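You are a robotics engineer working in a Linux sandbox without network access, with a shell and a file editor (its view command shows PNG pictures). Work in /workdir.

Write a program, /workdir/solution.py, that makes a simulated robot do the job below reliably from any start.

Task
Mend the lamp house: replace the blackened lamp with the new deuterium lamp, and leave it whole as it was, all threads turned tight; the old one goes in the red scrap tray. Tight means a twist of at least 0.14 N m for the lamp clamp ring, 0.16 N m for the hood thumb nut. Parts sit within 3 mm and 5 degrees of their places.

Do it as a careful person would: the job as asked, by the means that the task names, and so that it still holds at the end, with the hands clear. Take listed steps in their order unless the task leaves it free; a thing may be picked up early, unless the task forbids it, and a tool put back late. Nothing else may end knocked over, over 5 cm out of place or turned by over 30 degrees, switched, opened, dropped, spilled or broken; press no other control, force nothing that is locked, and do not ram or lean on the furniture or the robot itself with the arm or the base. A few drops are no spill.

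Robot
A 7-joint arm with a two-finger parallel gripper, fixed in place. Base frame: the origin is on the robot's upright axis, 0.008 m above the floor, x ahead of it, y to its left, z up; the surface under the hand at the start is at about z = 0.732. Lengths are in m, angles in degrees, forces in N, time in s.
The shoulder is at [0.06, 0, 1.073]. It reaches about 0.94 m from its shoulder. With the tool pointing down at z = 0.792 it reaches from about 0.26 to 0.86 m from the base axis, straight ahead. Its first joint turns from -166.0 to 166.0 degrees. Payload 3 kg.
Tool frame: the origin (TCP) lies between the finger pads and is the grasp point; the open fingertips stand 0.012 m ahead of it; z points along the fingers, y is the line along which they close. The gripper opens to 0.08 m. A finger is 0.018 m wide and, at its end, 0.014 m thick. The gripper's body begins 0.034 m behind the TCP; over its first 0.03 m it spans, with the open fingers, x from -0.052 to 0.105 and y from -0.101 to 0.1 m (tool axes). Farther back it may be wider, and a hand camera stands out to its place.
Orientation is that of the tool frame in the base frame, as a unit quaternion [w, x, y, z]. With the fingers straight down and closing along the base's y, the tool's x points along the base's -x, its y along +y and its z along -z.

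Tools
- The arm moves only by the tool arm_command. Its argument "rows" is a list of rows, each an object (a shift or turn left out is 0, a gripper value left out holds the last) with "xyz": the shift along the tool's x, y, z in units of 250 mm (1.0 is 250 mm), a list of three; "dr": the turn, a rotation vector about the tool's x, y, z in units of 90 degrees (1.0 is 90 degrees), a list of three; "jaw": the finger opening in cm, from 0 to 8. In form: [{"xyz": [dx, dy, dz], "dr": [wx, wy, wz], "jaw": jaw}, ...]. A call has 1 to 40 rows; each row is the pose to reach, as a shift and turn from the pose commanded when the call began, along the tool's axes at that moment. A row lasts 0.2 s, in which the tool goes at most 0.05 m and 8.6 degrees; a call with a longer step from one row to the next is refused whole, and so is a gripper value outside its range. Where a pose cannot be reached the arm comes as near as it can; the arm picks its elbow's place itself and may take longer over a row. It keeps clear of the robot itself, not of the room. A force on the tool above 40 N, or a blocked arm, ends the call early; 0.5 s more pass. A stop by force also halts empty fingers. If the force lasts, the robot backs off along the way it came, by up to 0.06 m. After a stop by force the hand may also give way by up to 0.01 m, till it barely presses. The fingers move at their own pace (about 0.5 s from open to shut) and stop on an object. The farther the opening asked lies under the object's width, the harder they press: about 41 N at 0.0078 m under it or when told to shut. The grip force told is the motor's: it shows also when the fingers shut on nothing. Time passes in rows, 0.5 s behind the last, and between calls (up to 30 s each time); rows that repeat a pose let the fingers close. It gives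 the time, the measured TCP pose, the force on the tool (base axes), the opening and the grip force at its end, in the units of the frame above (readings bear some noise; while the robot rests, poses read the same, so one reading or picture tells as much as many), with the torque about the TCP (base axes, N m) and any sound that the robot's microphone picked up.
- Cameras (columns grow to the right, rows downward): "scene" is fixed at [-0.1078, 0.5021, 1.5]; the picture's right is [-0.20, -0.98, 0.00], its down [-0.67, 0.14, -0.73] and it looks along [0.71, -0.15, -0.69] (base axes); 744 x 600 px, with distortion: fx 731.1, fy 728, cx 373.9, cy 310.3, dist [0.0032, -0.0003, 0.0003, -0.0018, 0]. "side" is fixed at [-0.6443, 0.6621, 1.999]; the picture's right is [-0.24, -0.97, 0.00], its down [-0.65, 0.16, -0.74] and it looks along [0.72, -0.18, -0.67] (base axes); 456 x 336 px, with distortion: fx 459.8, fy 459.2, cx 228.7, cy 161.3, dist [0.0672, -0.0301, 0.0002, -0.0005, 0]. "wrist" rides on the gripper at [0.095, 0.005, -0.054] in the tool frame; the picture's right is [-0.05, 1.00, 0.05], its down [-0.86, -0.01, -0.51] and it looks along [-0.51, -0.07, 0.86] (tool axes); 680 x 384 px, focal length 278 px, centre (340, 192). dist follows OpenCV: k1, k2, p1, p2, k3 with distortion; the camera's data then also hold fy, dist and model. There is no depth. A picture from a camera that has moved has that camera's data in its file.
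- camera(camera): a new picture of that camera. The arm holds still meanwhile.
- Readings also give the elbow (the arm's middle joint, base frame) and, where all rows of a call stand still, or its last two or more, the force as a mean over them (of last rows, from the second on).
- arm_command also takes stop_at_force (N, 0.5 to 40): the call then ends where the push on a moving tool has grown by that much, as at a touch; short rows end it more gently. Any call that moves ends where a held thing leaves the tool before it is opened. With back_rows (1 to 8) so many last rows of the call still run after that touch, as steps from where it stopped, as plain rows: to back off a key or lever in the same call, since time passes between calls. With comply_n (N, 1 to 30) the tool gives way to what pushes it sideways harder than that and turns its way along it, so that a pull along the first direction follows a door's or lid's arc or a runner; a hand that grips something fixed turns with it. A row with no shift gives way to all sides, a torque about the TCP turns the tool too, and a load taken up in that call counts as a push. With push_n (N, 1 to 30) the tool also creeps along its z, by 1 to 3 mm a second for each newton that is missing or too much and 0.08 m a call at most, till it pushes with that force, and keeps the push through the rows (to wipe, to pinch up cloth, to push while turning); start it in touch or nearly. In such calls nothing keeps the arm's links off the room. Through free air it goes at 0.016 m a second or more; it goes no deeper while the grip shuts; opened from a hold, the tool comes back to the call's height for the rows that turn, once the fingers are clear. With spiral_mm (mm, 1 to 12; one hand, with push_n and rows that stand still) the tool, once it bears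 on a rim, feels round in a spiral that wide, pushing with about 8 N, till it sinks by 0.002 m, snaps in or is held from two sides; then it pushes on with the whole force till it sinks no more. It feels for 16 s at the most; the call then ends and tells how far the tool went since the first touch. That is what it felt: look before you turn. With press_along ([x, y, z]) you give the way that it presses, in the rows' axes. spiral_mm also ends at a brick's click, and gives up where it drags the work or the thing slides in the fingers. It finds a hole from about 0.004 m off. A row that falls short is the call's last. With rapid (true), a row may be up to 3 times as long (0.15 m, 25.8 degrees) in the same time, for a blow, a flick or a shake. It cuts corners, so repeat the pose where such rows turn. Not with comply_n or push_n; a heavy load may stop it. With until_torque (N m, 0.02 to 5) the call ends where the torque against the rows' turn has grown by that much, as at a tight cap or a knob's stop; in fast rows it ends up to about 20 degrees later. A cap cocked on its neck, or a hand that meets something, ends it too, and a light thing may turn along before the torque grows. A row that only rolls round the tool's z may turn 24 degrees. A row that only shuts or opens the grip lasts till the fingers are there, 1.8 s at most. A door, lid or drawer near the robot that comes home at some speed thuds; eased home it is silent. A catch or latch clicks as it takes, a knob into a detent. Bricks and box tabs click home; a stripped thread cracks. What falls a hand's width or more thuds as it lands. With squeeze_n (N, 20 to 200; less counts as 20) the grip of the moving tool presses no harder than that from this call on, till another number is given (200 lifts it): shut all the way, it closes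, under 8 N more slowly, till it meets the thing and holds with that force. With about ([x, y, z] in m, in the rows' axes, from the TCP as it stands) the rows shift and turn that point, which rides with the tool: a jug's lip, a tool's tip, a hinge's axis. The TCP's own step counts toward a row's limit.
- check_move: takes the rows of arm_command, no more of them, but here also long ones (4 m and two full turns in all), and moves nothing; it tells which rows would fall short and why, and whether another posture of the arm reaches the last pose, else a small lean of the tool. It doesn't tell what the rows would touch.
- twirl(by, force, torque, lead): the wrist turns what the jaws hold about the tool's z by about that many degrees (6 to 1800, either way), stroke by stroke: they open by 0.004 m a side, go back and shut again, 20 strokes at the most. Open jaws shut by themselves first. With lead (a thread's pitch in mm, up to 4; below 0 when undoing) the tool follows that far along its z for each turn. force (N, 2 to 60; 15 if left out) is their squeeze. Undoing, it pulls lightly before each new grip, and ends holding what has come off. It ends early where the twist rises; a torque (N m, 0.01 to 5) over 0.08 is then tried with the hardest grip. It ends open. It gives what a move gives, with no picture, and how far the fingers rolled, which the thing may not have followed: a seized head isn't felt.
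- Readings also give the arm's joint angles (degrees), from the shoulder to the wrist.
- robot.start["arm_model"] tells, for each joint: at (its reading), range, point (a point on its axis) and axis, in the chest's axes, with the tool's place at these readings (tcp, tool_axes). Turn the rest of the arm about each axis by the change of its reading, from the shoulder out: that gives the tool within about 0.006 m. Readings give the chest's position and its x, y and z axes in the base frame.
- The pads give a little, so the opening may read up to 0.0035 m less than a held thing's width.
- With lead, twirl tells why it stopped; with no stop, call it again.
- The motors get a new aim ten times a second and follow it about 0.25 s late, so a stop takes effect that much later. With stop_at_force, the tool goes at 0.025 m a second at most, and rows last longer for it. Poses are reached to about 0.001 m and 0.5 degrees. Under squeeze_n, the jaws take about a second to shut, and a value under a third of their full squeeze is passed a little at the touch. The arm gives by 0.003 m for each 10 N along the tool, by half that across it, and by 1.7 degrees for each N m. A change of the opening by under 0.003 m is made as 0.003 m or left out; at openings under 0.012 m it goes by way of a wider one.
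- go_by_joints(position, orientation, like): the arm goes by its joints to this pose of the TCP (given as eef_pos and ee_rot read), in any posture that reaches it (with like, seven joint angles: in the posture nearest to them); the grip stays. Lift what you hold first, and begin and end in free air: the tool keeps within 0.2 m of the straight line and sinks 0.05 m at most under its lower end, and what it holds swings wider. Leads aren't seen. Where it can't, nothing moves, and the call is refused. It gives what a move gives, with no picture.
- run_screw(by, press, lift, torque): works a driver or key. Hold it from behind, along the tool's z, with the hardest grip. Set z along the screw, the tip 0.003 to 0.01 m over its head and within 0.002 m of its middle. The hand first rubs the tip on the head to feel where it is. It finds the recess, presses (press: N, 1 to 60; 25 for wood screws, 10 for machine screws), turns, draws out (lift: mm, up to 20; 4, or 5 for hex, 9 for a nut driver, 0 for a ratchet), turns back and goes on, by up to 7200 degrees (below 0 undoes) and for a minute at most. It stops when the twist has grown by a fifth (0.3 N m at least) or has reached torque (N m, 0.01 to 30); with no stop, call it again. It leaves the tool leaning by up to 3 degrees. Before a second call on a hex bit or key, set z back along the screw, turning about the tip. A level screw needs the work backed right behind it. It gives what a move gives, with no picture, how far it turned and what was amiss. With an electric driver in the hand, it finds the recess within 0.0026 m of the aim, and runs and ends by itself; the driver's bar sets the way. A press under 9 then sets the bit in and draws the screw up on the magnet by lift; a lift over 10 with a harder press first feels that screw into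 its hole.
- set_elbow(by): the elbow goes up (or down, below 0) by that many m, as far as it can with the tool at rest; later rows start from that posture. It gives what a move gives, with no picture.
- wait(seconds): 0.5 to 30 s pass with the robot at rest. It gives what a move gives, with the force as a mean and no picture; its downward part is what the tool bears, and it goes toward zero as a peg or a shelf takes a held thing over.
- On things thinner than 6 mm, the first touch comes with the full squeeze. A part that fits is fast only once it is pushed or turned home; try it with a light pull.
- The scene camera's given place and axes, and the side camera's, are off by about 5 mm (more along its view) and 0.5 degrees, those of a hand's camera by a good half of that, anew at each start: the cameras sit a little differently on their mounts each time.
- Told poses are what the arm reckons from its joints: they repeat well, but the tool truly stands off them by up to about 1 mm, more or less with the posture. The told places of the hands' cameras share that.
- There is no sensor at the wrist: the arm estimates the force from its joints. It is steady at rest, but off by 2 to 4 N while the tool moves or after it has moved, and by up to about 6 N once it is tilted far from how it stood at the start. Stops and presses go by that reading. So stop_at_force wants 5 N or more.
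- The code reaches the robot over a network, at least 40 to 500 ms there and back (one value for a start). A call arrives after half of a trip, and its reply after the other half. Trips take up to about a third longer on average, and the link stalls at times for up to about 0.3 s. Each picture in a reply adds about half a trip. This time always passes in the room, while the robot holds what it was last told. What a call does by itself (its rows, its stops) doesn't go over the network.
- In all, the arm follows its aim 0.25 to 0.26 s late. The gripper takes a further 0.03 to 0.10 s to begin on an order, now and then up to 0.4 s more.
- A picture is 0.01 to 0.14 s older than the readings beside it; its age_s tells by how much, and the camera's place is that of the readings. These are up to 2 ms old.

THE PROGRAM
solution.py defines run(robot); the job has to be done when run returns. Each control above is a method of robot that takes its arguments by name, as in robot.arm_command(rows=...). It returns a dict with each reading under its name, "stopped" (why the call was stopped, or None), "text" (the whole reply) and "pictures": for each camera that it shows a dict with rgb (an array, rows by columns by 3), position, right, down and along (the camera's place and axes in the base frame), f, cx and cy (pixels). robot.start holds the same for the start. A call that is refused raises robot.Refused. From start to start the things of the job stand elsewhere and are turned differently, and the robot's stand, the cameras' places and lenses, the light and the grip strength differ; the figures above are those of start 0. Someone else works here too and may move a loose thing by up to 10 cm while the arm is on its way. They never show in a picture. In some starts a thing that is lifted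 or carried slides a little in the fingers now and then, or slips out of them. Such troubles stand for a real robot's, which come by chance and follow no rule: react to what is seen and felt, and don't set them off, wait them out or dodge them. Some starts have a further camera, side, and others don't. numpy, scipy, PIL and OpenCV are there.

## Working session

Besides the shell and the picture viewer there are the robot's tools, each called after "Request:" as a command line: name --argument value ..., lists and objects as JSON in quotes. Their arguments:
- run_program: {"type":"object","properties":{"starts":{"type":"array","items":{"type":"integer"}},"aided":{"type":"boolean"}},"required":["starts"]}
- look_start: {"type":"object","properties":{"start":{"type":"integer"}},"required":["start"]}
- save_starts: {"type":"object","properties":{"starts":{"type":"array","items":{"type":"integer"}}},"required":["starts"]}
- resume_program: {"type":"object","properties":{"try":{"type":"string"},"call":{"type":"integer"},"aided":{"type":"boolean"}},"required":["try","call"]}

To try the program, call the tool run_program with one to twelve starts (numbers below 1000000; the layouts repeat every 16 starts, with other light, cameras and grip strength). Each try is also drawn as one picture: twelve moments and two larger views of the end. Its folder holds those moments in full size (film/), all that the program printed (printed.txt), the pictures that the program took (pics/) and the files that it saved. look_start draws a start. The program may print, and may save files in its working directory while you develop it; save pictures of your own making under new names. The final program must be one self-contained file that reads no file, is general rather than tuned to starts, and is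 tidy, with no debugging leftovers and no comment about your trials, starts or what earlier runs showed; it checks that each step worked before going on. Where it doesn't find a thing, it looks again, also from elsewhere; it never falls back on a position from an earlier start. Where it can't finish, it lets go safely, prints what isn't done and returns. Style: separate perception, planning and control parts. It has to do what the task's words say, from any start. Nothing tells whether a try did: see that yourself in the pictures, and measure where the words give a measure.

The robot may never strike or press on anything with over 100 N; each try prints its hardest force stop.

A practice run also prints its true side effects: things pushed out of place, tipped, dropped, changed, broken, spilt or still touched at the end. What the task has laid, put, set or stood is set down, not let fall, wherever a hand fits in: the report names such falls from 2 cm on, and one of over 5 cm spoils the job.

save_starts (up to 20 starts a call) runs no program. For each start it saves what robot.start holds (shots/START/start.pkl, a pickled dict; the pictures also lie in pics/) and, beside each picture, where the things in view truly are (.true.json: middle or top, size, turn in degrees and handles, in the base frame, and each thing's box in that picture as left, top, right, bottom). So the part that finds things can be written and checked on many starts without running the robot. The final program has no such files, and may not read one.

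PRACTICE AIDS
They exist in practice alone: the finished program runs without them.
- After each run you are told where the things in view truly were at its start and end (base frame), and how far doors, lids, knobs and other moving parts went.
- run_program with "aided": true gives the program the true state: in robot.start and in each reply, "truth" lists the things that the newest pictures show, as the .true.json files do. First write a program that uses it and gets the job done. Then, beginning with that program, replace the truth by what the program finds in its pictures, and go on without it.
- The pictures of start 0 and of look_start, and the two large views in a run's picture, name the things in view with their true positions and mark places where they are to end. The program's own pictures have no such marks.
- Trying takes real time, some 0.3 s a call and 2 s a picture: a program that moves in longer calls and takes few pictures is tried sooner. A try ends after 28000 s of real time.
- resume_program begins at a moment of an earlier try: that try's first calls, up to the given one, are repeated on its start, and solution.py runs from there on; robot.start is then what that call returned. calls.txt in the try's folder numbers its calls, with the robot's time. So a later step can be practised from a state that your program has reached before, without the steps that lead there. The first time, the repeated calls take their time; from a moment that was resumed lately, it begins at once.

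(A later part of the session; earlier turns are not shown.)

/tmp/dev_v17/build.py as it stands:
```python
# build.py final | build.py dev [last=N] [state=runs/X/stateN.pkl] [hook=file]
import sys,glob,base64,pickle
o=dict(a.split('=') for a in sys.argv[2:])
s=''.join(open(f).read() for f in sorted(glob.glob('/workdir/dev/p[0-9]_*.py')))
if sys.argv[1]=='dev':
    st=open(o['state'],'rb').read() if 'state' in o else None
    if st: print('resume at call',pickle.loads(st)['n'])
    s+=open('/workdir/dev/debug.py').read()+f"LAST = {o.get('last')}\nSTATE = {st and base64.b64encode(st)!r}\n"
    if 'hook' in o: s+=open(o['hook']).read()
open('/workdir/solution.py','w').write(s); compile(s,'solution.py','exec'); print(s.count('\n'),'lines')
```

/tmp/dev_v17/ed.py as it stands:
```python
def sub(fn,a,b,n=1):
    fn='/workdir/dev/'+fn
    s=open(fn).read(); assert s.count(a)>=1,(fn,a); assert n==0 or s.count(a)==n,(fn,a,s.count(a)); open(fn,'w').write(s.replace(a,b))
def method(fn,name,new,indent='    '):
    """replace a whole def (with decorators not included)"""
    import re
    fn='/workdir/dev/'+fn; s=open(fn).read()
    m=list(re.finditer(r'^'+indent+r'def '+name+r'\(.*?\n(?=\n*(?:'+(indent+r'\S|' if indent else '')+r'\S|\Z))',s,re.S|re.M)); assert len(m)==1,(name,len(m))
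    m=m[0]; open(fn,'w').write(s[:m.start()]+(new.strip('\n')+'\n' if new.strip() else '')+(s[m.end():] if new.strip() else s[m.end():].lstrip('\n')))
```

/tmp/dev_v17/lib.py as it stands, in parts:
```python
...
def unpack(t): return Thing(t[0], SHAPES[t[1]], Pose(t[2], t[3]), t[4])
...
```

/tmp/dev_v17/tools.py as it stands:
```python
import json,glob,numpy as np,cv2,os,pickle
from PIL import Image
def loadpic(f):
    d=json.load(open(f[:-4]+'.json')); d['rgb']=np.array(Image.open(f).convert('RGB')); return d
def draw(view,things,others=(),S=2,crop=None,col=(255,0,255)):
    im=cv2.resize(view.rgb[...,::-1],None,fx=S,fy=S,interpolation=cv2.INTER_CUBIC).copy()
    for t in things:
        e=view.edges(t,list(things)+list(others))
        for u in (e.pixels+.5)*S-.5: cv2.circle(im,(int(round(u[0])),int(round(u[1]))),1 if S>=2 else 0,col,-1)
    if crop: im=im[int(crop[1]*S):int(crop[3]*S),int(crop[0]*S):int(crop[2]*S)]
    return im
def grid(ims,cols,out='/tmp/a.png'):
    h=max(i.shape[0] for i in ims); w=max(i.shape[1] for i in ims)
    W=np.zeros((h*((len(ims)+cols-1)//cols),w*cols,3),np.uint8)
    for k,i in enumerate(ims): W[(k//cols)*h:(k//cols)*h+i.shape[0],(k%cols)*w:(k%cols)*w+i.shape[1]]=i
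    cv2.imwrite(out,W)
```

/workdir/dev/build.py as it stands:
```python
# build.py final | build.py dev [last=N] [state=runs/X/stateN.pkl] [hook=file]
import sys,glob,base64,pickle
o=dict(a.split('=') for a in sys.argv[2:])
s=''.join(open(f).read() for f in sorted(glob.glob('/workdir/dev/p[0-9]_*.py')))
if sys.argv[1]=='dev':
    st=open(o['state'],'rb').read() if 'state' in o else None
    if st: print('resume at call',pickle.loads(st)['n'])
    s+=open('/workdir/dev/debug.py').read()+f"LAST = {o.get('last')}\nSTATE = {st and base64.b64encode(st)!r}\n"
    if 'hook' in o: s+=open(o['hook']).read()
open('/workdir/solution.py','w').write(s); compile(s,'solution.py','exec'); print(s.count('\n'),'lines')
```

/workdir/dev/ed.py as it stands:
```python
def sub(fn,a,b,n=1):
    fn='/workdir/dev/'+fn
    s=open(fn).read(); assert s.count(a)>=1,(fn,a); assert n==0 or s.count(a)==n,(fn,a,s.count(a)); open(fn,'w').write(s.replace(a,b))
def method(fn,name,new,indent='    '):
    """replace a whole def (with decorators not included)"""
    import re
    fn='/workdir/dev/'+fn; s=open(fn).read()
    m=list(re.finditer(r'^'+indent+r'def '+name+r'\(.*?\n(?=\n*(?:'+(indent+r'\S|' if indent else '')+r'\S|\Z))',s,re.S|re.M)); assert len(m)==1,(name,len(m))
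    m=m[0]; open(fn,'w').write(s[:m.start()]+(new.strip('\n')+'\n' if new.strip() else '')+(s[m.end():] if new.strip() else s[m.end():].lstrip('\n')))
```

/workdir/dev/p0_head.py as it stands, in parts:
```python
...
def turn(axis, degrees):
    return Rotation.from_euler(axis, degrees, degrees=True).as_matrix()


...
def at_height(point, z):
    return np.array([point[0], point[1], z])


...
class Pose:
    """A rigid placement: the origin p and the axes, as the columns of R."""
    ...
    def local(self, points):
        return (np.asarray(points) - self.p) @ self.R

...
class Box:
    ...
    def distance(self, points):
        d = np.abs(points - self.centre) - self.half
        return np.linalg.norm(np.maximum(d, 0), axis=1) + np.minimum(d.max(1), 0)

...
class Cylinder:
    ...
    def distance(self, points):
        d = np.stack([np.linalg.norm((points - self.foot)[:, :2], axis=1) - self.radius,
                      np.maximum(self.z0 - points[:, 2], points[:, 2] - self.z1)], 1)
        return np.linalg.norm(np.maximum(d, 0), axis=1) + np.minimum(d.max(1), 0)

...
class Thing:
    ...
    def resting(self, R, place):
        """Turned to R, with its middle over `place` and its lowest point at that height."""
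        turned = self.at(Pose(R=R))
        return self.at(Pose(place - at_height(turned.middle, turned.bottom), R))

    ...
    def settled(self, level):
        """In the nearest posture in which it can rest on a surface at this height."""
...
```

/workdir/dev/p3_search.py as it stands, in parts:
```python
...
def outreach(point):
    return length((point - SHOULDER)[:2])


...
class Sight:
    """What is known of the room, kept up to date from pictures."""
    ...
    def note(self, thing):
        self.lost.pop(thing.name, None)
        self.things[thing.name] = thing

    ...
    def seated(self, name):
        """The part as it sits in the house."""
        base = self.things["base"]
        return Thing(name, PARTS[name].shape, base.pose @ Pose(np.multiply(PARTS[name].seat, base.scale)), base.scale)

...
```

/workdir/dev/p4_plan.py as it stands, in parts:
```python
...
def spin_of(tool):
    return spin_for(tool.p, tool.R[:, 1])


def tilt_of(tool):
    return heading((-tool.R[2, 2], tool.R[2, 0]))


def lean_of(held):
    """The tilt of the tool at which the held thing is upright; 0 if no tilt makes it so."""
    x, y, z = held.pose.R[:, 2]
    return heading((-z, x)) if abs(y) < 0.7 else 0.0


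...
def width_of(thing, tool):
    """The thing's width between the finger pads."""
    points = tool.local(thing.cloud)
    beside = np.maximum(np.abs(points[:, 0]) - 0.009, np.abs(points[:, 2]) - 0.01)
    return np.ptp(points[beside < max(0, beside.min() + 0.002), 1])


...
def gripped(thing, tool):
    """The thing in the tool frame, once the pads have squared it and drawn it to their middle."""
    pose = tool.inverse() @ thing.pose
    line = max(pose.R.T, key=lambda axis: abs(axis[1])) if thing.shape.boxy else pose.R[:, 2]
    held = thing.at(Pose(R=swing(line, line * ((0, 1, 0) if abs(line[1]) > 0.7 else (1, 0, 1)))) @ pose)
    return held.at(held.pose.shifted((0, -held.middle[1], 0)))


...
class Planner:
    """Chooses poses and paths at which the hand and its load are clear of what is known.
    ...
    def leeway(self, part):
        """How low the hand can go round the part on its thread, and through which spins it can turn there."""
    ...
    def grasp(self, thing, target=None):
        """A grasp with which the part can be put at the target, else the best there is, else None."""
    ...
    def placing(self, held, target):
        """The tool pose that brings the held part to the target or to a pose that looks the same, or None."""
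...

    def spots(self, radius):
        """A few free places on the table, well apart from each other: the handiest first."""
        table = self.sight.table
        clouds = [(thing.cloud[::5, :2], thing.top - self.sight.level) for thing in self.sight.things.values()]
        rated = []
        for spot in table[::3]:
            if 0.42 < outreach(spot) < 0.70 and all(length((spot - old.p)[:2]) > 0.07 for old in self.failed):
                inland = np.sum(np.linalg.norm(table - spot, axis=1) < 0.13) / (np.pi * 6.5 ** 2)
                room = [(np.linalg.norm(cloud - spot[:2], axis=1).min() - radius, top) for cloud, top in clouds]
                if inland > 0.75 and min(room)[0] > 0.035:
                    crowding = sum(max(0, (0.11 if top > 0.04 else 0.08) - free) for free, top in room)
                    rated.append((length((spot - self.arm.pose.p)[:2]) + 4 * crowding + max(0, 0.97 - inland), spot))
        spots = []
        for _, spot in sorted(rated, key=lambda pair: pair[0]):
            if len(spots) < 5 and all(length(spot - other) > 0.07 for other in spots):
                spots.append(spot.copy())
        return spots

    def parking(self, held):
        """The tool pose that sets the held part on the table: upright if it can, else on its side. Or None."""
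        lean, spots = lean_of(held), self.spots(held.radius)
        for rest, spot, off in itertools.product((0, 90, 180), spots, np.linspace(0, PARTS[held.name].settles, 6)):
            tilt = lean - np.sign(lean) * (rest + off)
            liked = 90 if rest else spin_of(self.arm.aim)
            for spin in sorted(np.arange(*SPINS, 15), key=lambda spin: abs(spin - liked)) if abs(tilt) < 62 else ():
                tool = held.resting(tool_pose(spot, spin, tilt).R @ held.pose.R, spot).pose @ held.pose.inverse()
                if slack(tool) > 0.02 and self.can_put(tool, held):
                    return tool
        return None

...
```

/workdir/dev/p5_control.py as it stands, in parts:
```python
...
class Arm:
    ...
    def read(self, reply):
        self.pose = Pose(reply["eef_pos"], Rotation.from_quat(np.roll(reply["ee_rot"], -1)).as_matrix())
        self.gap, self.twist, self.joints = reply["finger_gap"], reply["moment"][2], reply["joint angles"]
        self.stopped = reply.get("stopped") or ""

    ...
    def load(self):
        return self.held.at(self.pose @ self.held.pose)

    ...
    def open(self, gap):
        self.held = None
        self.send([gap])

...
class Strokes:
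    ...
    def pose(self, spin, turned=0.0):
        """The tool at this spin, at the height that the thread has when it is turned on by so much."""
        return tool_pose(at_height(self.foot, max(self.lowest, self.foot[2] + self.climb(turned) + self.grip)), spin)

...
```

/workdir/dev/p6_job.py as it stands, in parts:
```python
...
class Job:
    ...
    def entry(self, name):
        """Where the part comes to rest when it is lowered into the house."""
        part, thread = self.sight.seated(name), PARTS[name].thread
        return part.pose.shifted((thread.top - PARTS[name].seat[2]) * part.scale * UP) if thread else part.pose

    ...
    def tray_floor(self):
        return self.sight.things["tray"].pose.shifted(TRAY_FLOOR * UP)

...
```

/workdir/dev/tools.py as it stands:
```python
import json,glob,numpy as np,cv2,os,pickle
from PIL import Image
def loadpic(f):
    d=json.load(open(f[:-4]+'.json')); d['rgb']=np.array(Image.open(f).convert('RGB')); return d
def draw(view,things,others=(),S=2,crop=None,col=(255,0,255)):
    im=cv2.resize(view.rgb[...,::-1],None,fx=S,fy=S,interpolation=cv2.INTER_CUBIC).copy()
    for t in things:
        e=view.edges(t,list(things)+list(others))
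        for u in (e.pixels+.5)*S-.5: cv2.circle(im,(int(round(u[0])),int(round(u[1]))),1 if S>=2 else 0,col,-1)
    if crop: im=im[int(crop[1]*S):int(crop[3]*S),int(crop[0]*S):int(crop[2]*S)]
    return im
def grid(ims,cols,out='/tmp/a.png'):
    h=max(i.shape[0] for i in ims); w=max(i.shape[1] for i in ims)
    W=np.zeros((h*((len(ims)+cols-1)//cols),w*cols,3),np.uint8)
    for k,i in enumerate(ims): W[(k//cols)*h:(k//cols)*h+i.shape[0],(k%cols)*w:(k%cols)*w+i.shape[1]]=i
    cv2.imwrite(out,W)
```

```bash
cd /workdir && cat > dev/plan_test.py <<'EOF'
exec(open('/workdir/dev/lib.py').read())
def world(fn):
    d=pickle.load(open(fn,'rb'))
    arm=Arm.__new__(Arm); arm.pose=arm.aim=Pose(*d['aim']); arm.gap=.08; arm.held=None
    S=Sight.__new__(Sight); S.arm=arm; S.level=d['level']; S.table=np.array(d['table']); S.things={t[0]:unpack(t) for t in d['things']}; S.lost={}
    J=Job.__new__(Job); J.arm=arm; J.sight=S; J.plan=Planner(S,arm); return J
def D(t): return 'None' if t is None else f"s{spin_of(t):.0f}/t{tilt_of(t):.0f}/r{outreach(t.p):.2f}"
def pick(J,name,target=None):
    th=J.sight.things[name]; tool=J.plan.grasp(th,target)
    if not tool: return None
    J.arm.pose=J.arm.aim=tool; J.arm.held=gripped(th,tool); J.arm.gap=width_of(th,tool); del J.sight.things[name]; return tool
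def park(J):
    tool=J.plan.parking(J.arm.held)
    if not tool: return None
    J.arm.pose=J.arm.aim=tool; J.sight.note(J.arm.load.settled(J.sight.level)); J.arm.held=None; J.arm.gap=.08; return tool
def fetch(J,name,target):
    out=[]
    for _ in range(7):
        t=pick(J,name,target); out.append('g:'+D(t))
        if not t: return False,out
        p=J.plan.placing(J.arm.held,target)
        if p: out.append('P:'+D(p)); J.arm.pose=J.arm.aim=p; J.sight.note(J.arm.load); J.arm.held=None; return True,out
        t=park(J); out.append('k:'+D(t))
        if not t: return False,out
    return False,out
def latest(i):
    best={}
    for fn in sorted(glob.glob(f'/workdir/runs/*/state{i}.pkl')): best[int(fn.split('start')[1].split('/')[0])%16]=fn
    return dict(sorted(best.items()))
if __name__=='__main__':
  if sys.argv[1]=='job':
    for lay,fn in latest(1).items():
        J=world(fn); t0=time.time(); o=[]
        for n in ["left nut", "right nut", "hood", "heat shield", "clamp ring"]:
            if PARTS[n].thread: L=J.plan.leeway(J.sight.things[n]); o.append(f"{(L.height-J.sight.seated(n).pose.p[2])*1e3:.1f}{tuple(map(int,L.spins))}")
            a=pick(J,n); b=a and park(J)
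            if not b: o.append(n+' FAIL')
        o.append(fetch(J,'old lamp',J.tray_floor()))
        for n in ['new lamp',"clamp ring","heat shield","hood","right nut","left nut"]:
            r=fetch(J,n,J.entry(n))
            if n=='new lamp' or not r[0] or len(r[1])>2: o.append((n,r))
        print(lay,f'{time.time()-t0:.0f}s',*o)
EOF
python3 dev/plan_test.py job
```

```text
0 9s 15.3(-90, 194) 15.3(-90, 194) 25.1(-54, -22) (True, ['g:s-37/t0/r0.64', 'P:s-42/t0/r0.73']) ('new lamp', (True, ['g:s-44/t0/r0.61', 'P:s-46/t0/r0.64']))
1 9s 15.5(-90, 194) 15.5(-90, 194) 25.9(-72, -36) (True, ['g:s-53/t-5/r0.73', 'P:s-40/t-5/r0.80']) ('new lamp', (True, ['g:s-41/t0/r0.68', 'P:s-56/t0/r0.73']))
2 10s 15.5(-90, 194) 15.5(-90, 194) 26.1(-50, -16) (True, ['g:s-33/t-10/r0.70', 'P:s-3/t-10/r0.83']) ('new lamp', (True, ['g:s181/t10/r0.55', 'k:s88/t5/r0.55', 'g:s88/t55/r0.55', 'k:s91/t-40/r0.54', 'g:s93/t0/r0.54', 'P:s145/t-0/r0.70']))
3 9s 14.7(-90, 194) 14.7(-90, 194) 22.9(-64, -34) (True, ['g:s-48/t0/r0.62', 'P:s-44/t0/r0.73']) ('new lamp', (True, ['g:s-36/t0/r0.54', 'P:s-51/t0/r0.62']))
4 9s 15.2(-90, 194) 15.2(-90, 194) 24.7(-64, -30) (True, ['g:s-47/t0/r0.69', 'P:s-44/t0/r0.74']) ('new lamp', (True, ['g:s-34/t0/r0.60', 'P:s-52/t0/r0.69']))
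5 10s 15.5(-90, 194) 15.5(-90, 194) 25.8(-56, -22) (True, ['g:s-39/t0/r0.58', 'P:s-39/t0/r0.72']) ('new lamp', (True, ['g:s-41/t0/r0.64', 'P:s-43/t0/r0.58']))
6 9s 15.2(-90, 194) 15.2(-90, 194) 24.7(-40, -6) (True, ['g:s-23/t0/r0.64', 'P:s-26/t0/r0.76']) ('new lamp', (True, ['g:s-28/t0/r0.60', 'P:s-24/t0/r0.64']))
7 10s 15.0(-90, 194) 15.0(-90, 194) 24.1(-64, -32) (True, ['g:s-47/t0/r0.72', 'P:s-45/t0/r0.79']) ('new lamp', (True, ['g:s182/t40/r0.89', 'k:s119/t40/r0.46', 'g:s125/t0/r0.46', 'P:s128/t0/r0.72']))
8 9s 15.7(-90, 194) 15.7(-90, 194) 26.7(-84, -48) (True, ['g:s-66/t0/r0.69', 'P:s-68/t0/r0.78']) ('new lamp', (True, ['g:s-67/t0/r0.69', 'P:s-74/t0/r0.69']))
9 9s 15.9(-90, 194) 15.9(-90, 194) 27.5(-46, -10) (True, ['g:s-28/t0/r0.64', 'P:s-29/t0/r0.76']) ('new lamp', (True, ['g:s-17/t-20/r0.85', 'P:s-42/t-20/r0.64']))
10 9s 15.1(-90, 194) 15.1(-90, 194) 24.4(-86, -52) (True, ['g:s-68/t0/r0.69', 'P:s-69/t0/r0.75']) ('new lamp', (True, ['g:s-74/t0/r0.68', 'P:s-69/t0/r0.69']))
11 9s 15.2(-90, 194) 15.2(-90, 194) 25.0(-90, -56) (True, ['g:s-73/t0/r0.72', 'P:s-76/t0/r0.80']) ('new lamp', (True, ['g:s-73/t0/r0.73', 'P:s-80/t0/r0.72']))
12 9s 15.6(-90, 194) 15.6(-90, 194) 26.1(-70, -34) (True, ['g:s-51/t0/r0.69', 'P:s-53/t0/r0.72']) ('new lamp', (True, ['g:s-58/t0/r0.73', 'P:s-54/t0/r0.69']))
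13 9s 15.4(-90, 194) 15.4(-90, 194) 25.5(-50, -16) (True, ['g:s-32/t0/r0.69', 'P:s-35/t0/r0.78']) ('new lamp', (True, ['g:s-61/t0/r0.73', 'P:s-40/t0/r0.69']))
15 10s 14.7(-90, 194) 14.7(-90, 194) 23.0(-70, -38) (True, ['g:s-54/t-15/r0.74', 'P:s-17/t-15/r0.83']) ('new lamp', (True, ['g:s-23/t-5/r0.80', 'P:s-66/t-5/r0.74']))
```

```bash
cd /workdir && cat >> dev/plan_test.py <<'EOF'
  if sys.argv[1]=='fall':
    rng=np.random.default_rng(int(sys.argv[2])); L=list(latest(7).items())
    for name in sys.argv[3].split(','):
      name=name.replace('_',' '); res=[]
      for k in range(int(sys.argv[4])):
        lay,fn=L[rng.integers(len(L))]; J=world(fn); S=J.sight; th=S.things.pop(name); t0=time.time()
        while True:
            c=[th.middle,S.things['base'].pose.p][rng.integers(2)]; place=at_height(c+rng.normal(size=3)*.07,S.level)
            R=turn('z',rng.uniform(0,360))@th.shape.rests[rng.integers(len(th.shape.rests))]; t=th.resting(R,place)
            if all(o.distance(t.cloud).min()>0 for o in S.things.values()) and S.things['leaflet'].pose.local(place)[1]<0: break
        S.note(t); d={n:o.distance(t.cloud).min() for n,o in S.things.items() if n!=name}; n=min(d,key=d.get)
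        ok,out=fetch(J,name,J.entry(name)); res.append(f"{len(out)//2 if ok else 'X'}")
        if not ok or len(out)>10: print('  ',name,lay,f"tilt {t.pose.tilt:.0f} near {n} {d[n]*1e3:.0f} r={outreach(place):.2f}",*out,f'{time.time()-t0:.0f}s')
      print(name,*res,flush=True)
EOF
(python3 dev/plan_test.py fall 1 left_nut,new_lamp,hood 24 > /tmp/a.txt 2>&1 & python3 dev/plan_test.py fall 2 clamp_ring,heat_shield 24 > /tmp/b.txt 2>&1; wait); cat /tmp/a.txt /tmp/b.txt | cut -c1-260
```

```text
   left nut 12 tilt 180 near hood 72 r=0.53 g:s-59/t55/r0.53 k:s76/t-25/r0.52 g:s74/t25/r0.53 k:s89/t25/r0.53 g:s89/t35/r0.53 k:s89/t35/r0.53 g:s89/t35/r0.53 k:s89/t35/r0.53 g:s89/t35/r0.53 k:s89/t35/r0.53 g:s89/t35/r0.53 k:s89/t35/r0.53 g:s89/t35/r0.53 k:s89/
   left nut 11 tilt 180 near hood 53 r=0.55 g:s11/t55/r0.55 k:s151/t-15/r0.59 g:s150/t-20/r0.58 k:s74/t-20/r0.58 g:s74/t30/r0.58 k:s74/t30/r0.58 g:s74/t30/r0.58 k:s74/t30/r0.58 g:s74/t30/r0.58 k:s74/t30/r0.58 g:s74/t30/r0.58 k:s74/t30/r0.58 g:s74/t30/r0.58 k:s
   left nut 15 tilt 180 near base 20 r=0.83 g:None 0s
   left nut 11 tilt 90 near hood 63 r=0.59 g:s54/t30/r0.60 k:s74/t30/r0.58 g:s74/t30/r0.58 k:s74/t30/r0.58 g:s74/t30/r0.58 k:s74/t30/r0.58 g:s74/t30/r0.58 k:s74/t30/r0.58 g:s74/t30/r0.58 k:s74/t30/r0.58 g:s74/t30/r0.58 k:s74/t30/r0.58 g:s74/t30/r0.58 k:s74/t30
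   left nut 15 tilt 90 near base 60 r=0.62 g:s30/t15/r0.62 k:s89/t15/r0.57 g:s89/t25/r0.57 k:s89/t25/r0.57 g:s89/t25/r0.57 k:s89/t25/r0.57 g:s89/t25/r0.57 k:s89/t25/r0.57 g:s89/t25/r0.57 k:s89/t25/r0.57 g:s89/t25/r0.57 k:s89/t25/r0.57 g:s89/t25/r0.57 k:s89/t25
   left nut 2 tilt 90 near hood 39 r=0.50 g:s94/t35/r0.51 k:s91/t35/r0.55 g:s91/t-10/r0.55 k:s91/t-10/r0.55 g:s91/t-10/r0.55 k:s91/t-10/r0.55 g:s91/t-10/r0.55 k:s91/t-10/r0.55 g:s91/t-10/r0.55 k:s91/t-10/r0.55 g:s91/t-10/r0.55 k:s91/t-10/r0.55 g:s91/t-10/r0.55
   left nut 15 tilt 180 near base 3 r=0.67 g:s-6/t-20/r0.67 k:s59/t45/r0.58 g:s61/t20/r0.57 k:s91/t20/r0.57 g:s91/t0/r0.57 k:s91/t-0/r0.57 g:s91/t0/r0.57 k:s91/t0/r0.57 g:s91/t0/r0.57 k:s91/t0/r0.57 g:s91/t0/r0.57 k:s91/t0/r0.57 g:s91/t0/r0.57 k:s91/t0/r0.57 2
   left nut 8 tilt 90 near base 1 r=0.70 g:None 0s
   left nut 8 tilt 180 near base 66 r=0.58 g:s62/t50/r0.58 k:s91/t-25/r0.56 g:s89/t20/r0.56 k:s89/t20/r0.56 g:s89/t20/r0.56 k:s89/t20/r0.56 g:s89/t20/r0.56 k:s89/t20/r0.56 g:s89/t20/r0.56 k:s89/t20/r0.56 g:s89/t20/r0.56 k:s89/t20/r0.56 g:s89/t20/r0.56 k:s89/t2
   left nut 12 tilt 90 near base 21 r=0.77 g:None 0s
   left nut 8 tilt 180 near hood 28 r=0.47 g:s-65/t55/r0.47 k:s91/t-20/r0.53 g:s89/t30/r0.53 k:s89/t30/r0.53 g:s89/t30/r0.53 k:s89/t30/r0.53 g:s89/t30/r0.53 k:s89/t30/r0.53 g:s89/t30/r0.53 k:s89/t30/r0.53 g:s89/t30/r0.53 k:s89/t30/r0.53 g:s89/t30/r0.53 k:s89/t
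left nut 3 X 4 3 2 X X 3 2 X X X 4 X 3 X 3 3 X X 2 3 2 X
   new lamp 7 tilt 95 near holder 25 r=0.88 g:None 0s
   new lamp 9 tilt 95 near base 34 r=0.54 g:s-76/t40/r0.54 k:s73/t35/r0.45 g:s73/t40/r0.45 k:s73/t35/r0.45 g:s73/t40/r0.45 k:s73/t35/r0.45 g:s73/t40/r0.45 k:s73/t35/r0.45 g:s73/t40/r0.45 k:s73/t35/r0.45 g:s73/t40/r0.45 k:s73/t35/r0.45 g:s73/t40/r0.45 k:s73/t35
   new lamp 7 tilt 95 near base 5 r=0.81 g:None 0s
new lamp 3 2 2 3 X 4 3 4 X 3 4 2 3 4 X 3 3 4 3 3 3 5 2 3
   hood 8 tilt 90 near base 2 r=0.78 g:None 0s
   hood 8 tilt 90 near leaflet 1 r=0.79 g:None 0s
   hood 5 tilt 90 near new lamp 47 r=0.54 g:None 0s
   hood 4 tilt 90 near heat shield 178 r=0.26 g:None 0s
   hood 7 tilt 90 near base 2 r=0.80 g:None 0s
   hood 13 tilt 90 near base 2 r=0.60 g:None 0s
   hood 3 tilt 90 near new lamp 7 r=0.52 g:None 0s
hood 2 2 2 2 2 2 2 X 2 2 2 X 2 2 X 2 2 X 3 X X 2 2 X
clamp ring 3 3 3 3 2 3 3 2 4 3 2 3 3 2 3 3 3 3 3 3 2 3 2 3
   heat shield 4 tilt 90 near base 17 r=0.62 g:None 0s
   heat shield 3 tilt 90 near base 2 r=0.71 g:None 0s
heat shield X 3 3 2 3 3 3 3 2 2 2 2 2 3 2 2 2 3 3 3 X 2 3 3
```

```bash
cd /workdir && python3 - <<'EOF'
exec(open('/workdir/dev/ed.py').read())
sub('p4_plan.py','''    def spots(self, radius):
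        """A few free places on the table, well apart from each other: the handiest first."""''','''    def spots(self, radius, berth=0.08):
        """A few free places on the table, well apart: first the near ones with this berth round them."""''')
sub('p4_plan.py',"crowding = sum(max(0, (0.11 if top > 0.04 else 0.08) - free) for free, top in room)","crowding = sum(max(0, berth + 0.03 * (top > 0.04) - free) for free, top in room)")
sub('p4_plan.py',"        lean, spots = lean_of(held), self.spots(held.radius)\n","        lean = lean_of(held)\n        spots = self.spots(held.radius, 0.16 if abs(lean) > 30 else 0.08)\n")
EOF
(python3 dev/plan_test.py fall 1 left_nut 30 > /tmp/a.txt 2>&1 & python3 dev/plan_test.py fall 2 new_lamp 30 > /tmp/b.txt 2>&1; wait); cat /tmp/a.txt /tmp/b.txt | cut -c1-200; python3 dev/build.py dev
```

```text
   left nut 15 tilt 180 near base 20 r=0.83 g:None 1s
   left nut 8 tilt 90 near base 1 r=0.70 g:None 0s
   left nut 12 tilt 90 near base 21 r=0.77 g:None 0s
   left nut 5 tilt 90 near base 16 r=0.58 g:None 0s
left nut 3 3 4 3 2 3 X 3 2 3 3 3 4 3 3 X 3 3 3 X 2 3 2 3 3 3 3 X 4 2
   new lamp 9 tilt 95 near leaflet 30 r=0.87 g:None 0s
   new lamp 9 tilt 95 near holder 156 r=0.91 g:None 0s
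   new lamp 7 tilt 95 near holder 12 r=0.79 g:None 0s
   new lamp 9 tilt 95 near holder 49 r=0.87 g:None 0s
   new lamp 9 tilt 95 near holder 1 r=0.80 g:None 0s
   new lamp 5 tilt 95 near holder 24 r=0.72 g:None 0s
   new lamp 4 tilt 95 near heat shield 28 r=0.51 g:None 0s
   new lamp 11 tilt 95 near base 14 r=0.66 g:None 0s
   new lamp 9 tilt 95 near leaflet 13 r=0.86 g:None 0s
   new lamp 7 tilt 95 near holder 38 r=0.87 g:None 0s
new lamp 3 3 3 X 3 3 3 X X 4 3 3 X X 4 X 4 3 4 2 X X 4 X 3 2 2 3 X 2
2013 lines
```

Request:
run_program --starts '[0,1,2,3,5,7,8,9,10,14,15,18]' --aided true

```text
start 0: the program ran to its end; ended at 1326 s after 531 calls; force stops 0; side effects: none; picture: runs/019_start0/film.png
truly, at the start (base frame, m): new deuterium lamp middle [0.363, 0.523, 0.763], turned -155.0 degrees; lamp hood middle [0.561, 0.398, 0.81], turned -44.0 degrees; hood thumb nut middle [0.523, 0.434, 0.851], turned 19.0 degrees; hood thumb nut middle [0.599, 0.362, 0.85], turned 131.0 degrees; red scrap tray top [0.753, 0.228, 0.736], turned -58.0 degrees
truly, at the end (base frame, m): new deuterium lamp middle [0.56, 0.396, 0.798], turned -178.0 degrees; lamp hood middle [0.561, 0.396, 0.81], turned -44.0 degrees; hood thumb nut middle [0.523, 0.432, 0.849], turned 150.0 degrees; hood thumb nut middle [0.598, 0.359, 0.849], turned -152.0 degrees; blackened lamp middle [0.755, 0.228, 0.767], turned -66.0 degrees; red scrap tray top [0.754, 0.228, 0.736], turned -58.0 degrees; lamp house base middle [0.563, 0.393, 0.789], turned -44.0 degrees
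0@0/0s 1@27/66s 2@65/166s 3@105/276s 4@121/312s 5@137/346s 6@267/592s 7@285/628s 8@304/667s 9@399/895s 10@419/936s 11@438/978s 12@481/1144s 13@524/1312s The lamp house is mended.

start 1: the program ran to its end; ended at 1311 s after 555 calls; force stops 0; side effects: none; picture: runs/019_start1/film.png
truly, at the start (base frame, m): new deuterium lamp middle [0.365, 0.611, 0.772], turned 130.0 degrees; lamp hood middle [0.573, 0.519, 0.818], turned -52.0 degrees; hood thumb nut middle [0.541, 0.561, 0.858], turned -52.0 degrees; hood thumb nut middle [0.605, 0.477, 0.858], turned 43.0 degrees; red scrap tray top [0.777, 0.349, 0.744], turned -54.0 degrees
truly, at the end (base frame, m): new deuterium lamp middle [0.573, 0.518, 0.807], turned 139.0 degrees; lamp hood middle [0.573, 0.518, 0.818], turned -51.0 degrees; hood thumb nut middle [0.54, 0.559, 0.858], turned 146.0 degrees; hood thumb nut middle [0.606, 0.477, 0.858], turned -74.0 degrees; blackened lamp middle [0.779, 0.346, 0.776], turned -105.0 degrees; red scrap tray top [0.778, 0.349, 0.744], turned -54.0 degrees; lamp house base middle [0.575, 0.515, 0.798], turned -51.0 degrees
0@0/0s 1@26/67s 2@63/167s 3@100/268s 4@116/303s 5@132/338s 6@262/586s 7@280/622s 8@299/662s 9@397/890s 10@416/929s 11@435/970s 12@496/1145s 13@548/1296s The lamp house is mended.

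start 2: the program ran to its end; ended at 1227 s after 604 calls; force stops 0; side effects: none; picture: runs/019_start2/film.png
truly, at the start (base frame, m): new deuterium lamp middle [0.39, 0.463, 0.748], turned 123.0 degrees; lamp hood middle [0.607, 0.44, 0.812], turned -39.0 degrees; hood thumb nut middle [0.565, 0.474, 0.852], turned -39.0 degrees; hood thumb nut middle [0.649, 0.407, 0.852], turned -39.0 degrees; red scrap tray top [0.838, 0.281, 0.736], turned -49.0 degrees
truly, at the end (base frame, m): new deuterium lamp middle [0.607, 0.439, 0.801], turned -20.0 degrees; lamp hood middle [0.607, 0.438, 0.812], turned -39.0 degrees; hood thumb nut middle [0.565, 0.472, 0.852], turned 167.0 degrees; hood thumb nut middle [0.649, 0.405, 0.852], turned 166.0 degrees; blackened lamp middle [0.839, 0.282, 0.769], turned -29.0 degrees; red scrap tray top [0.838, 0.281, 0.736], turned -49.0 degrees; lamp house base middle [0.61, 0.436, 0.791], turned -39.0 degrees; lamp holder middle [0.451, 0.548, 0.744], turned -36.0 degrees
0@0/0s 1@25/58s 2@70/162s 3@113/267s 4@129/297s 5@146/326s 6@258/500s 7@278/532s Trouble: the arm fell short of its pose.
Trouble: the arm fell short of its pose.
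Trouble: the arm fell short of its pose.
8@334/628s 9@448/827s 10@467/859s 11@487/894s 12@555/1073s 13@597/1216s The lamp house is mended.

start 3: the program ran to its end; ended at 1249 s after 548 calls; force stops 0; side effects: none; picture: runs/019_start3/film.png
truly, at the start (base frame, m): new deuterium lamp middle [0.073, 0.542, 0.761], turned 99.0 degrees; lamp hood middle [0.102, 0.62, 0.806], turned -7.0 degrees; hood thumb nut middle [0.052, 0.626, 0.844], turned -7.0 degrees; hood thumb nut middle [0.153, 0.613, 0.846], turned -83.0 degrees; red scrap tray top [0.401, 0.652, 0.735], turned 14.0 degrees; red scrap tray middle [0.401, 0.652, 0.745], turned 14.0 degrees; lamp house base middle [0.105, 0.619, 0.787], turned -7.0 degrees
truly, at the end (base frame, m): new deuterium lamp middle [0.102, 0.62, 0.795], turned 62.0 degrees; lamp hood middle [0.102, 0.619, 0.806], turned 173.0 degrees; hood thumb nut middle [0.052, 0.626, 0.844], turned -92.0 degrees; hood thumb nut middle [0.153, 0.613, 0.844], turned -10.0 degrees; blackened lamp middle [0.403, 0.653, 0.765], turned -27.0 degrees; red scrap tray top [0.401, 0.652, 0.735], turned 14.0 degrees; lamp house base middle [0.105, 0.619, 0.787], turned -7.0 degrees; lamp holder middle [-0.144, 0.662, 0.742], turned 36.0 degrees
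0@0/0s 1@26/63s 2@67/168s 3@101/252s 4@117/285s 5@133/317s 6@278/572s 7@298/608s 8@317/642s 9@423/872s 10@442/907s 11@463/951s 12@503/1090s 13@541/1236s The lamp house is mended.

start 5: the program ran to its end; ended at 1164 s after 514 calls; force stops 0; side effects: none; picture: runs/019_start5/film.png
truly, at the start (base frame, m): new deuterium lamp middle [0.533, 0.424, 0.778], turned -82.0 degrees; lamp hood middle [0.628, 0.098, 0.824], turned -74.0 degrees; hood thumb nut middle [0.614, 0.148, 0.864], turned -74.0 degrees; hood thumb nut middle [0.642, 0.047, 0.865], turned 50.0 degrees; red scrap tray top [0.744, -0.222, 0.75], turned -92.0 degrees; lamp holder middle [0.599, 0.33, 0.758], turned -29.0 degrees; lamp house base middle [0.629, 0.094, 0.804], turned -74.0 degrees
truly, at the end (base frame, m): new deuterium lamp middle [0.628, 0.098, 0.813], turned -116.0 degrees; lamp hood middle [0.628, 0.098, 0.824], turned -74.0 degrees; hood thumb nut middle [0.614, 0.148, 0.864], turned -48.0 degrees; hood thumb nut middle [0.642, 0.047, 0.864], turned 58.0 degrees; blackened lamp middle [0.744, -0.221, 0.782], turned -103.0 degrees; red scrap tray top [0.744, -0.222, 0.75], turned -92.0 degrees; lamp house base middle [0.629, 0.094, 0.804], turned -74.0 degrees; lamp holder middle [0.599, 0.33, 0.758], turned -29.0 degrees; leaflet middle [0.815, 0.245, 0.876], turned -85.0 degrees
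0@0/0s 1@24/57s 2@62/152s 3@96/237s Trouble: the hood slipped out of the fingers.
4@131/300s 5@147/332s 6@247/509s 7@265/544s 8@284/581s Trouble: the clamp ring slipped out of the fingers.
9@383/797s 10@403/833s 11@423/873s 12@469/1024s 13@507/1150s The lamp house is mended.

start 7: the program ran to its end; ended at 648 s after 297 calls; force stops 0; side effects: none; picture: runs/019_start7/film.png
truly, at the start (base frame, m): new deuterium lamp middle [0.456, 0.808, 0.775], turned 72.0 degrees; lamp hood middle [0.495, 0.569, 0.82], turned -39.0 degrees; hood thumb nut middle [0.455, 0.601, 0.858], turned -39.0 degrees; hood thumb nut middle [0.534, 0.537, 0.858], turned -39.0 degrees; red scrap tray top [0.748, 0.395, 0.748], turned -31.0 degrees; lamp house base middle [0.497, 0.567, 0.8], turned -39.0 degrees; lamp holder middle [0.348, 0.718, 0.756], turned -77.0 degrees
truly, at the end (base frame, m): new deuterium lamp middle [0.456, 0.808, 0.775], turned 72.0 degrees; heat shield middle [0.454, 0.35, 0.778], turned -49.0 degrees; lamp hood middle [0.215, 0.57, 0.796], turned -15.0 degrees; lamp clamp ring middle [0.294, 0.369, 0.753], turned -76.0 degrees; hood thumb nut middle [0.374, 0.449, 0.752], turned -3.0 degrees; hood thumb nut middle [0.575, 0.369, 0.752], turned -18.0 degrees; blackened lamp middle [0.748, 0.395, 0.779], turned -61.0 degrees; red scrap tray top [0.749, 0.396, 0.748], turned -31.0 degrees; lamp house base middle [0.497, 0.566, 0.8], turned -39.0 degrees
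0@0/0s 1@25/58s 2@69/174s 3@112/289s 4@129/324s Trouble: the heat shield slipped out of the fingers.
5@161/381s 6@273/601s 7@291/635s Trouble: the arm fell short of its pose.
Trouble: the arm fell short of its pose.
Trouble: the arm fell short of its pose.
Trouble: the arm fell short of its pose.
Trouble: the arm fell short of its pose.
Not done: fit the new lamp; fit the clamp ring; fit the heat shield; fit the hood; fit the right nut; fit the left nut; check the result

start 8: the program ran to its end; ended at 1152 s after 674 calls; force stops 0; side effects: none; picture: runs/019_start8/film.png
truly, at the start (base frame, m): new deuterium lamp middle [0.254, 0.662, 0.775], turned -86.0 degrees; lamp hood middle [0.429, 0.581, 0.822], turned -53.0 degrees; hood thumb nut middle [0.397, 0.624, 0.863], turned 136.0 degrees; hood thumb nut middle [0.461, 0.538, 0.864], turned 104.0 degrees; red scrap tray top [0.69, 0.466, 0.746], turned -27.0 degrees; lamp house base middle [0.431, 0.579, 0.801], turned -53.0 degrees
truly, at the end (base frame, m): new deuterium lamp middle [0.429, 0.581, 0.81], turned -110.0 degrees; lamp hood middle [0.428, 0.581, 0.822], turned -54.0 degrees; hood thumb nut middle [0.396, 0.624, 0.862], turned -145.0 degrees; hood thumb nut middle [0.46, 0.538, 0.862], turned 60.0 degrees; blackened lamp middle [0.692, 0.466, 0.778], turned -77.0 degrees; red scrap tray top [0.691, 0.466, 0.746], turned -27.0 degrees; lamp house base middle [0.43, 0.578, 0.801], turned -53.0 degrees
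0@0/0s 1@26/53s 2@63/132s 3@94/196s 4@111/223s 5@127/248s 6@218/393s 7@236/420s 8@255/449s 9@370/629s 10@389/658s 11@429/714s 12@497/852s Trouble: the left nut is tight before it is home.
13@667/1142s The lamp house is mended.

start 9: the program ran to its end; ended at 1190 s after 496 calls; force stops 0; side effects: none; picture: runs/019_start9/film.png
truly, at the start (base frame, m): new deuterium lamp middle [0.224, 0.829, 0.782], turned 177.0 degrees; lamp hood middle [0.385, 0.557, 0.829], turned -13.0 degrees; hood thumb nut middle [0.333, 0.569, 0.87], turned 114.0 degrees; hood thumb nut middle [0.438, 0.544, 0.871], turned 148.0 degrees; red scrap tray top [0.67, 0.466, 0.753], turned -18.0 degrees
truly, at the end (base frame, m): new deuterium lamp middle [0.387, 0.556, 0.818], turned 131.0 degrees; lamp hood middle [0.387, 0.556, 0.829], turned -14.0 degrees; hood thumb nut middle [0.334, 0.569, 0.87], turned 148.0 degrees; hood thumb nut middle [0.439, 0.543, 0.87], turned -86.0 degrees; blackened lamp middle [0.672, 0.465, 0.785], turned -38.0 degrees; red scrap tray top [0.67, 0.466, 0.753], turned -18.0 degrees; lamp house base middle [0.39, 0.556, 0.808], turned -14.0 degrees
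0@0/0s 1@29/66s 2@70/173s 3@107/270s 4@124/304s 5@140/337s 6@237/512s 7@257/549s 8@276/587s 9@352/757s 10@371/795s 11@390/834s 12@438/1010s 13@488/1175s The lamp house is mended.

start 10: the program ran to its end; ended at 1092 s after 549 calls; force stops 0; side effects: none; picture: runs/019_start10/film.png
truly, at the start (base frame, m): new deuterium lamp middle [0.306, 0.635, 0.766], turned 18.0 degrees; lamp hood middle [0.523, 0.505, 0.811], turned -65.0 degrees; hood thumb nut middle [0.502, 0.552, 0.85], turned -65.0 degrees; hood thumb nut middle [0.545, 0.458, 0.85], turned -65.0 degrees; red scrap tray top [0.749, 0.276, 0.739], turned -43.0 degrees; lamp house base middle [0.525, 0.502, 0.792], turned -65.0 degrees; lamp holder middle [0.384, 0.655, 0.746], turned -52.0 degrees
truly, at the end (base frame, m): new deuterium lamp middle [0.522, 0.505, 0.8], turned 4.0 degrees; lamp hood middle [0.523, 0.505, 0.811], turned -64.0 degrees; hood thumb nut middle [0.5, 0.552, 0.85], turned -161.0 degrees; hood thumb nut middle [0.545, 0.459, 0.85], turned 122.0 degrees; blackened lamp middle [0.75, 0.278, 0.77], turned -93.0 degrees; red scrap tray top [0.75, 0.277, 0.739], turned -43.0 degrees; lamp house base middle [0.524, 0.502, 0.792], turned -64.0 degrees; lamp holder middle [0.384, 0.655, 0.746], turned -52.0 degrees
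0@0/0s 1@25/54s 2@66/146s 3@106/238s Trouble: the hood slipped out of the fingers.
4@138/290s Trouble: there is no place for the heat shield on the table.
5@178/346s 6@284/509s 7@304/539s 8@324/571s 9@418/744s 10@437/776s 11@459/813s 12@502/946s 13@541/1080s The lamp house is mended.

start 14: the program ran to its end; ended at 1032 s after 517 calls; force stops 0; side effects: none; picture: runs/019_start14/film.png
truly, at the start (base frame, m): new deuterium lamp middle [0.498, 0.585, 0.761], turned -76.0 degrees; lamp hood middle [0.571, 0.355, 0.806], turned -40.0 degrees; hood thumb nut middle [0.532, 0.388, 0.845], turned -32.0 degrees; hood thumb nut middle [0.61, 0.322, 0.845], turned -87.0 degrees; red scrap tray top [0.741, 0.187, 0.735], turned -41.0 degrees; lamp house base middle [0.574, 0.353, 0.787], turned -40.0 degrees
truly, at the end (base frame, m): new deuterium lamp middle [0.57, 0.354, 0.795], turned -115.0 degrees; lamp hood middle [0.571, 0.354, 0.806], turned -40.0 degrees; hood thumb nut middle [0.532, 0.387, 0.845], turned -142.0 degrees; hood thumb nut middle [0.61, 0.321, 0.845], turned -50.0 degrees; blackened lamp middle [0.74, 0.187, 0.765], turned -54.0 degrees; red scrap tray top [0.742, 0.187, 0.735], turned -41.0 degrees; lamp house base middle [0.573, 0.352, 0.787], turned -40.0 degrees; red scrap tray middle [0.742, 0.187, 0.745], turned -41.0 degrees
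0@0/0s 1@25/51s 2@59/124s 3@93/198s 4@110/225s 5@126/251s 6@235/431s 7@253/459s 8@272/488s 9@371/687s 10@390/716s 11@412/750s 12@455/878s Trouble: the left nut slipped out of the fingers.
13@510/1022s The lamp house is mended.

start 15: the program ran to its end; ended at 1208 s after 510 calls; force stops 0; side effects: none; picture: runs/019_start15/film.png
truly, at the start (base frame, m): new deuterium lamp middle [0.262, 0.775, 0.769], turned -75.0 degrees; lamp hood middle [0.408, 0.655, 0.814], turned -37.0 degrees; hood thumb nut middle [0.368, 0.685, 0.853], turned 78.0 degrees; hood thumb nut middle [0.449, 0.624, 0.852], turned 66.0 degrees; red scrap tray top [0.672, 0.567, 0.743], turned -50.0 degrees
truly, at the end (base frame, m): new deuterium lamp middle [0.408, 0.653, 0.803], turned -140.0 degrees; lamp hood middle [0.408, 0.654, 0.814], turned -37.0 degrees; hood thumb nut middle [0.368, 0.684, 0.852], turned 147.0 degrees; hood thumb nut middle [0.448, 0.623, 0.852], turned 46.0 degrees; blackened lamp middle [0.673, 0.565, 0.773], turned -20.0 degrees; red scrap tray top [0.672, 0.567, 0.743], turned -50.0 degrees; lamp house base middle [0.411, 0.651, 0.794], turned -37.0 degrees
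0@0/0s 1@26/65s 2@61/153s 3@98/250s 4@114/283s 5@130/316s 6@254/543s 7@272/580s 8@291/617s 9@386/829s 10@405/866s 11@424/905s 12@464/1049s 13@503/1194s The lamp house is mended.

start 18: the program ran to its end; ended at 1113 s after 556 calls; force stops 0; side effects: none; picture: runs/019_start18/film.png
truly, at the start (base frame, m): new deuterium lamp middle [0.39, 0.463, 0.748], turned 123.0 degrees; lamp hood middle [0.607, 0.44, 0.812], turned -39.0 degrees; hood thumb nut middle [0.565, 0.474, 0.852], turned -39.0 degrees; hood thumb nut middle [0.649, 0.407, 0.852], turned -39.0 degrees; red scrap tray top [0.838, 0.281, 0.736], turned -49.0 degrees; lamp holder middle [0.452, 0.548, 0.744], turned -36.0 degrees
truly, at the end (base frame, m): new deuterium lamp middle [0.606, 0.441, 0.801], turned 80.0 degrees; lamp hood middle [0.606, 0.441, 0.812], turned -38.0 degrees; hood thumb nut middle [0.564, 0.474, 0.852], turned -133.0 degrees; hood thumb nut middle [0.648, 0.407, 0.852], turned -50.0 degrees; blackened lamp middle [0.838, 0.283, 0.769], turned -29.0 degrees; red scrap tray top [0.838, 0.281, 0.736], turned -49.0 degrees; lamp house base middle [0.609, 0.439, 0.791], turned -39.0 degrees; lamp holder middle [0.452, 0.548, 0.744], turned -36.0 degrees
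0@0/0s 1@32/65s 2@75/162s 3@118/263s 4@134/291s 5@151/318s 6@257/470s 7@275/497s 8@330/580s 9@414/740s 10@433/771s 11@453/804s 12@509/963s 13@549/1104s The lamp house is mended.
```

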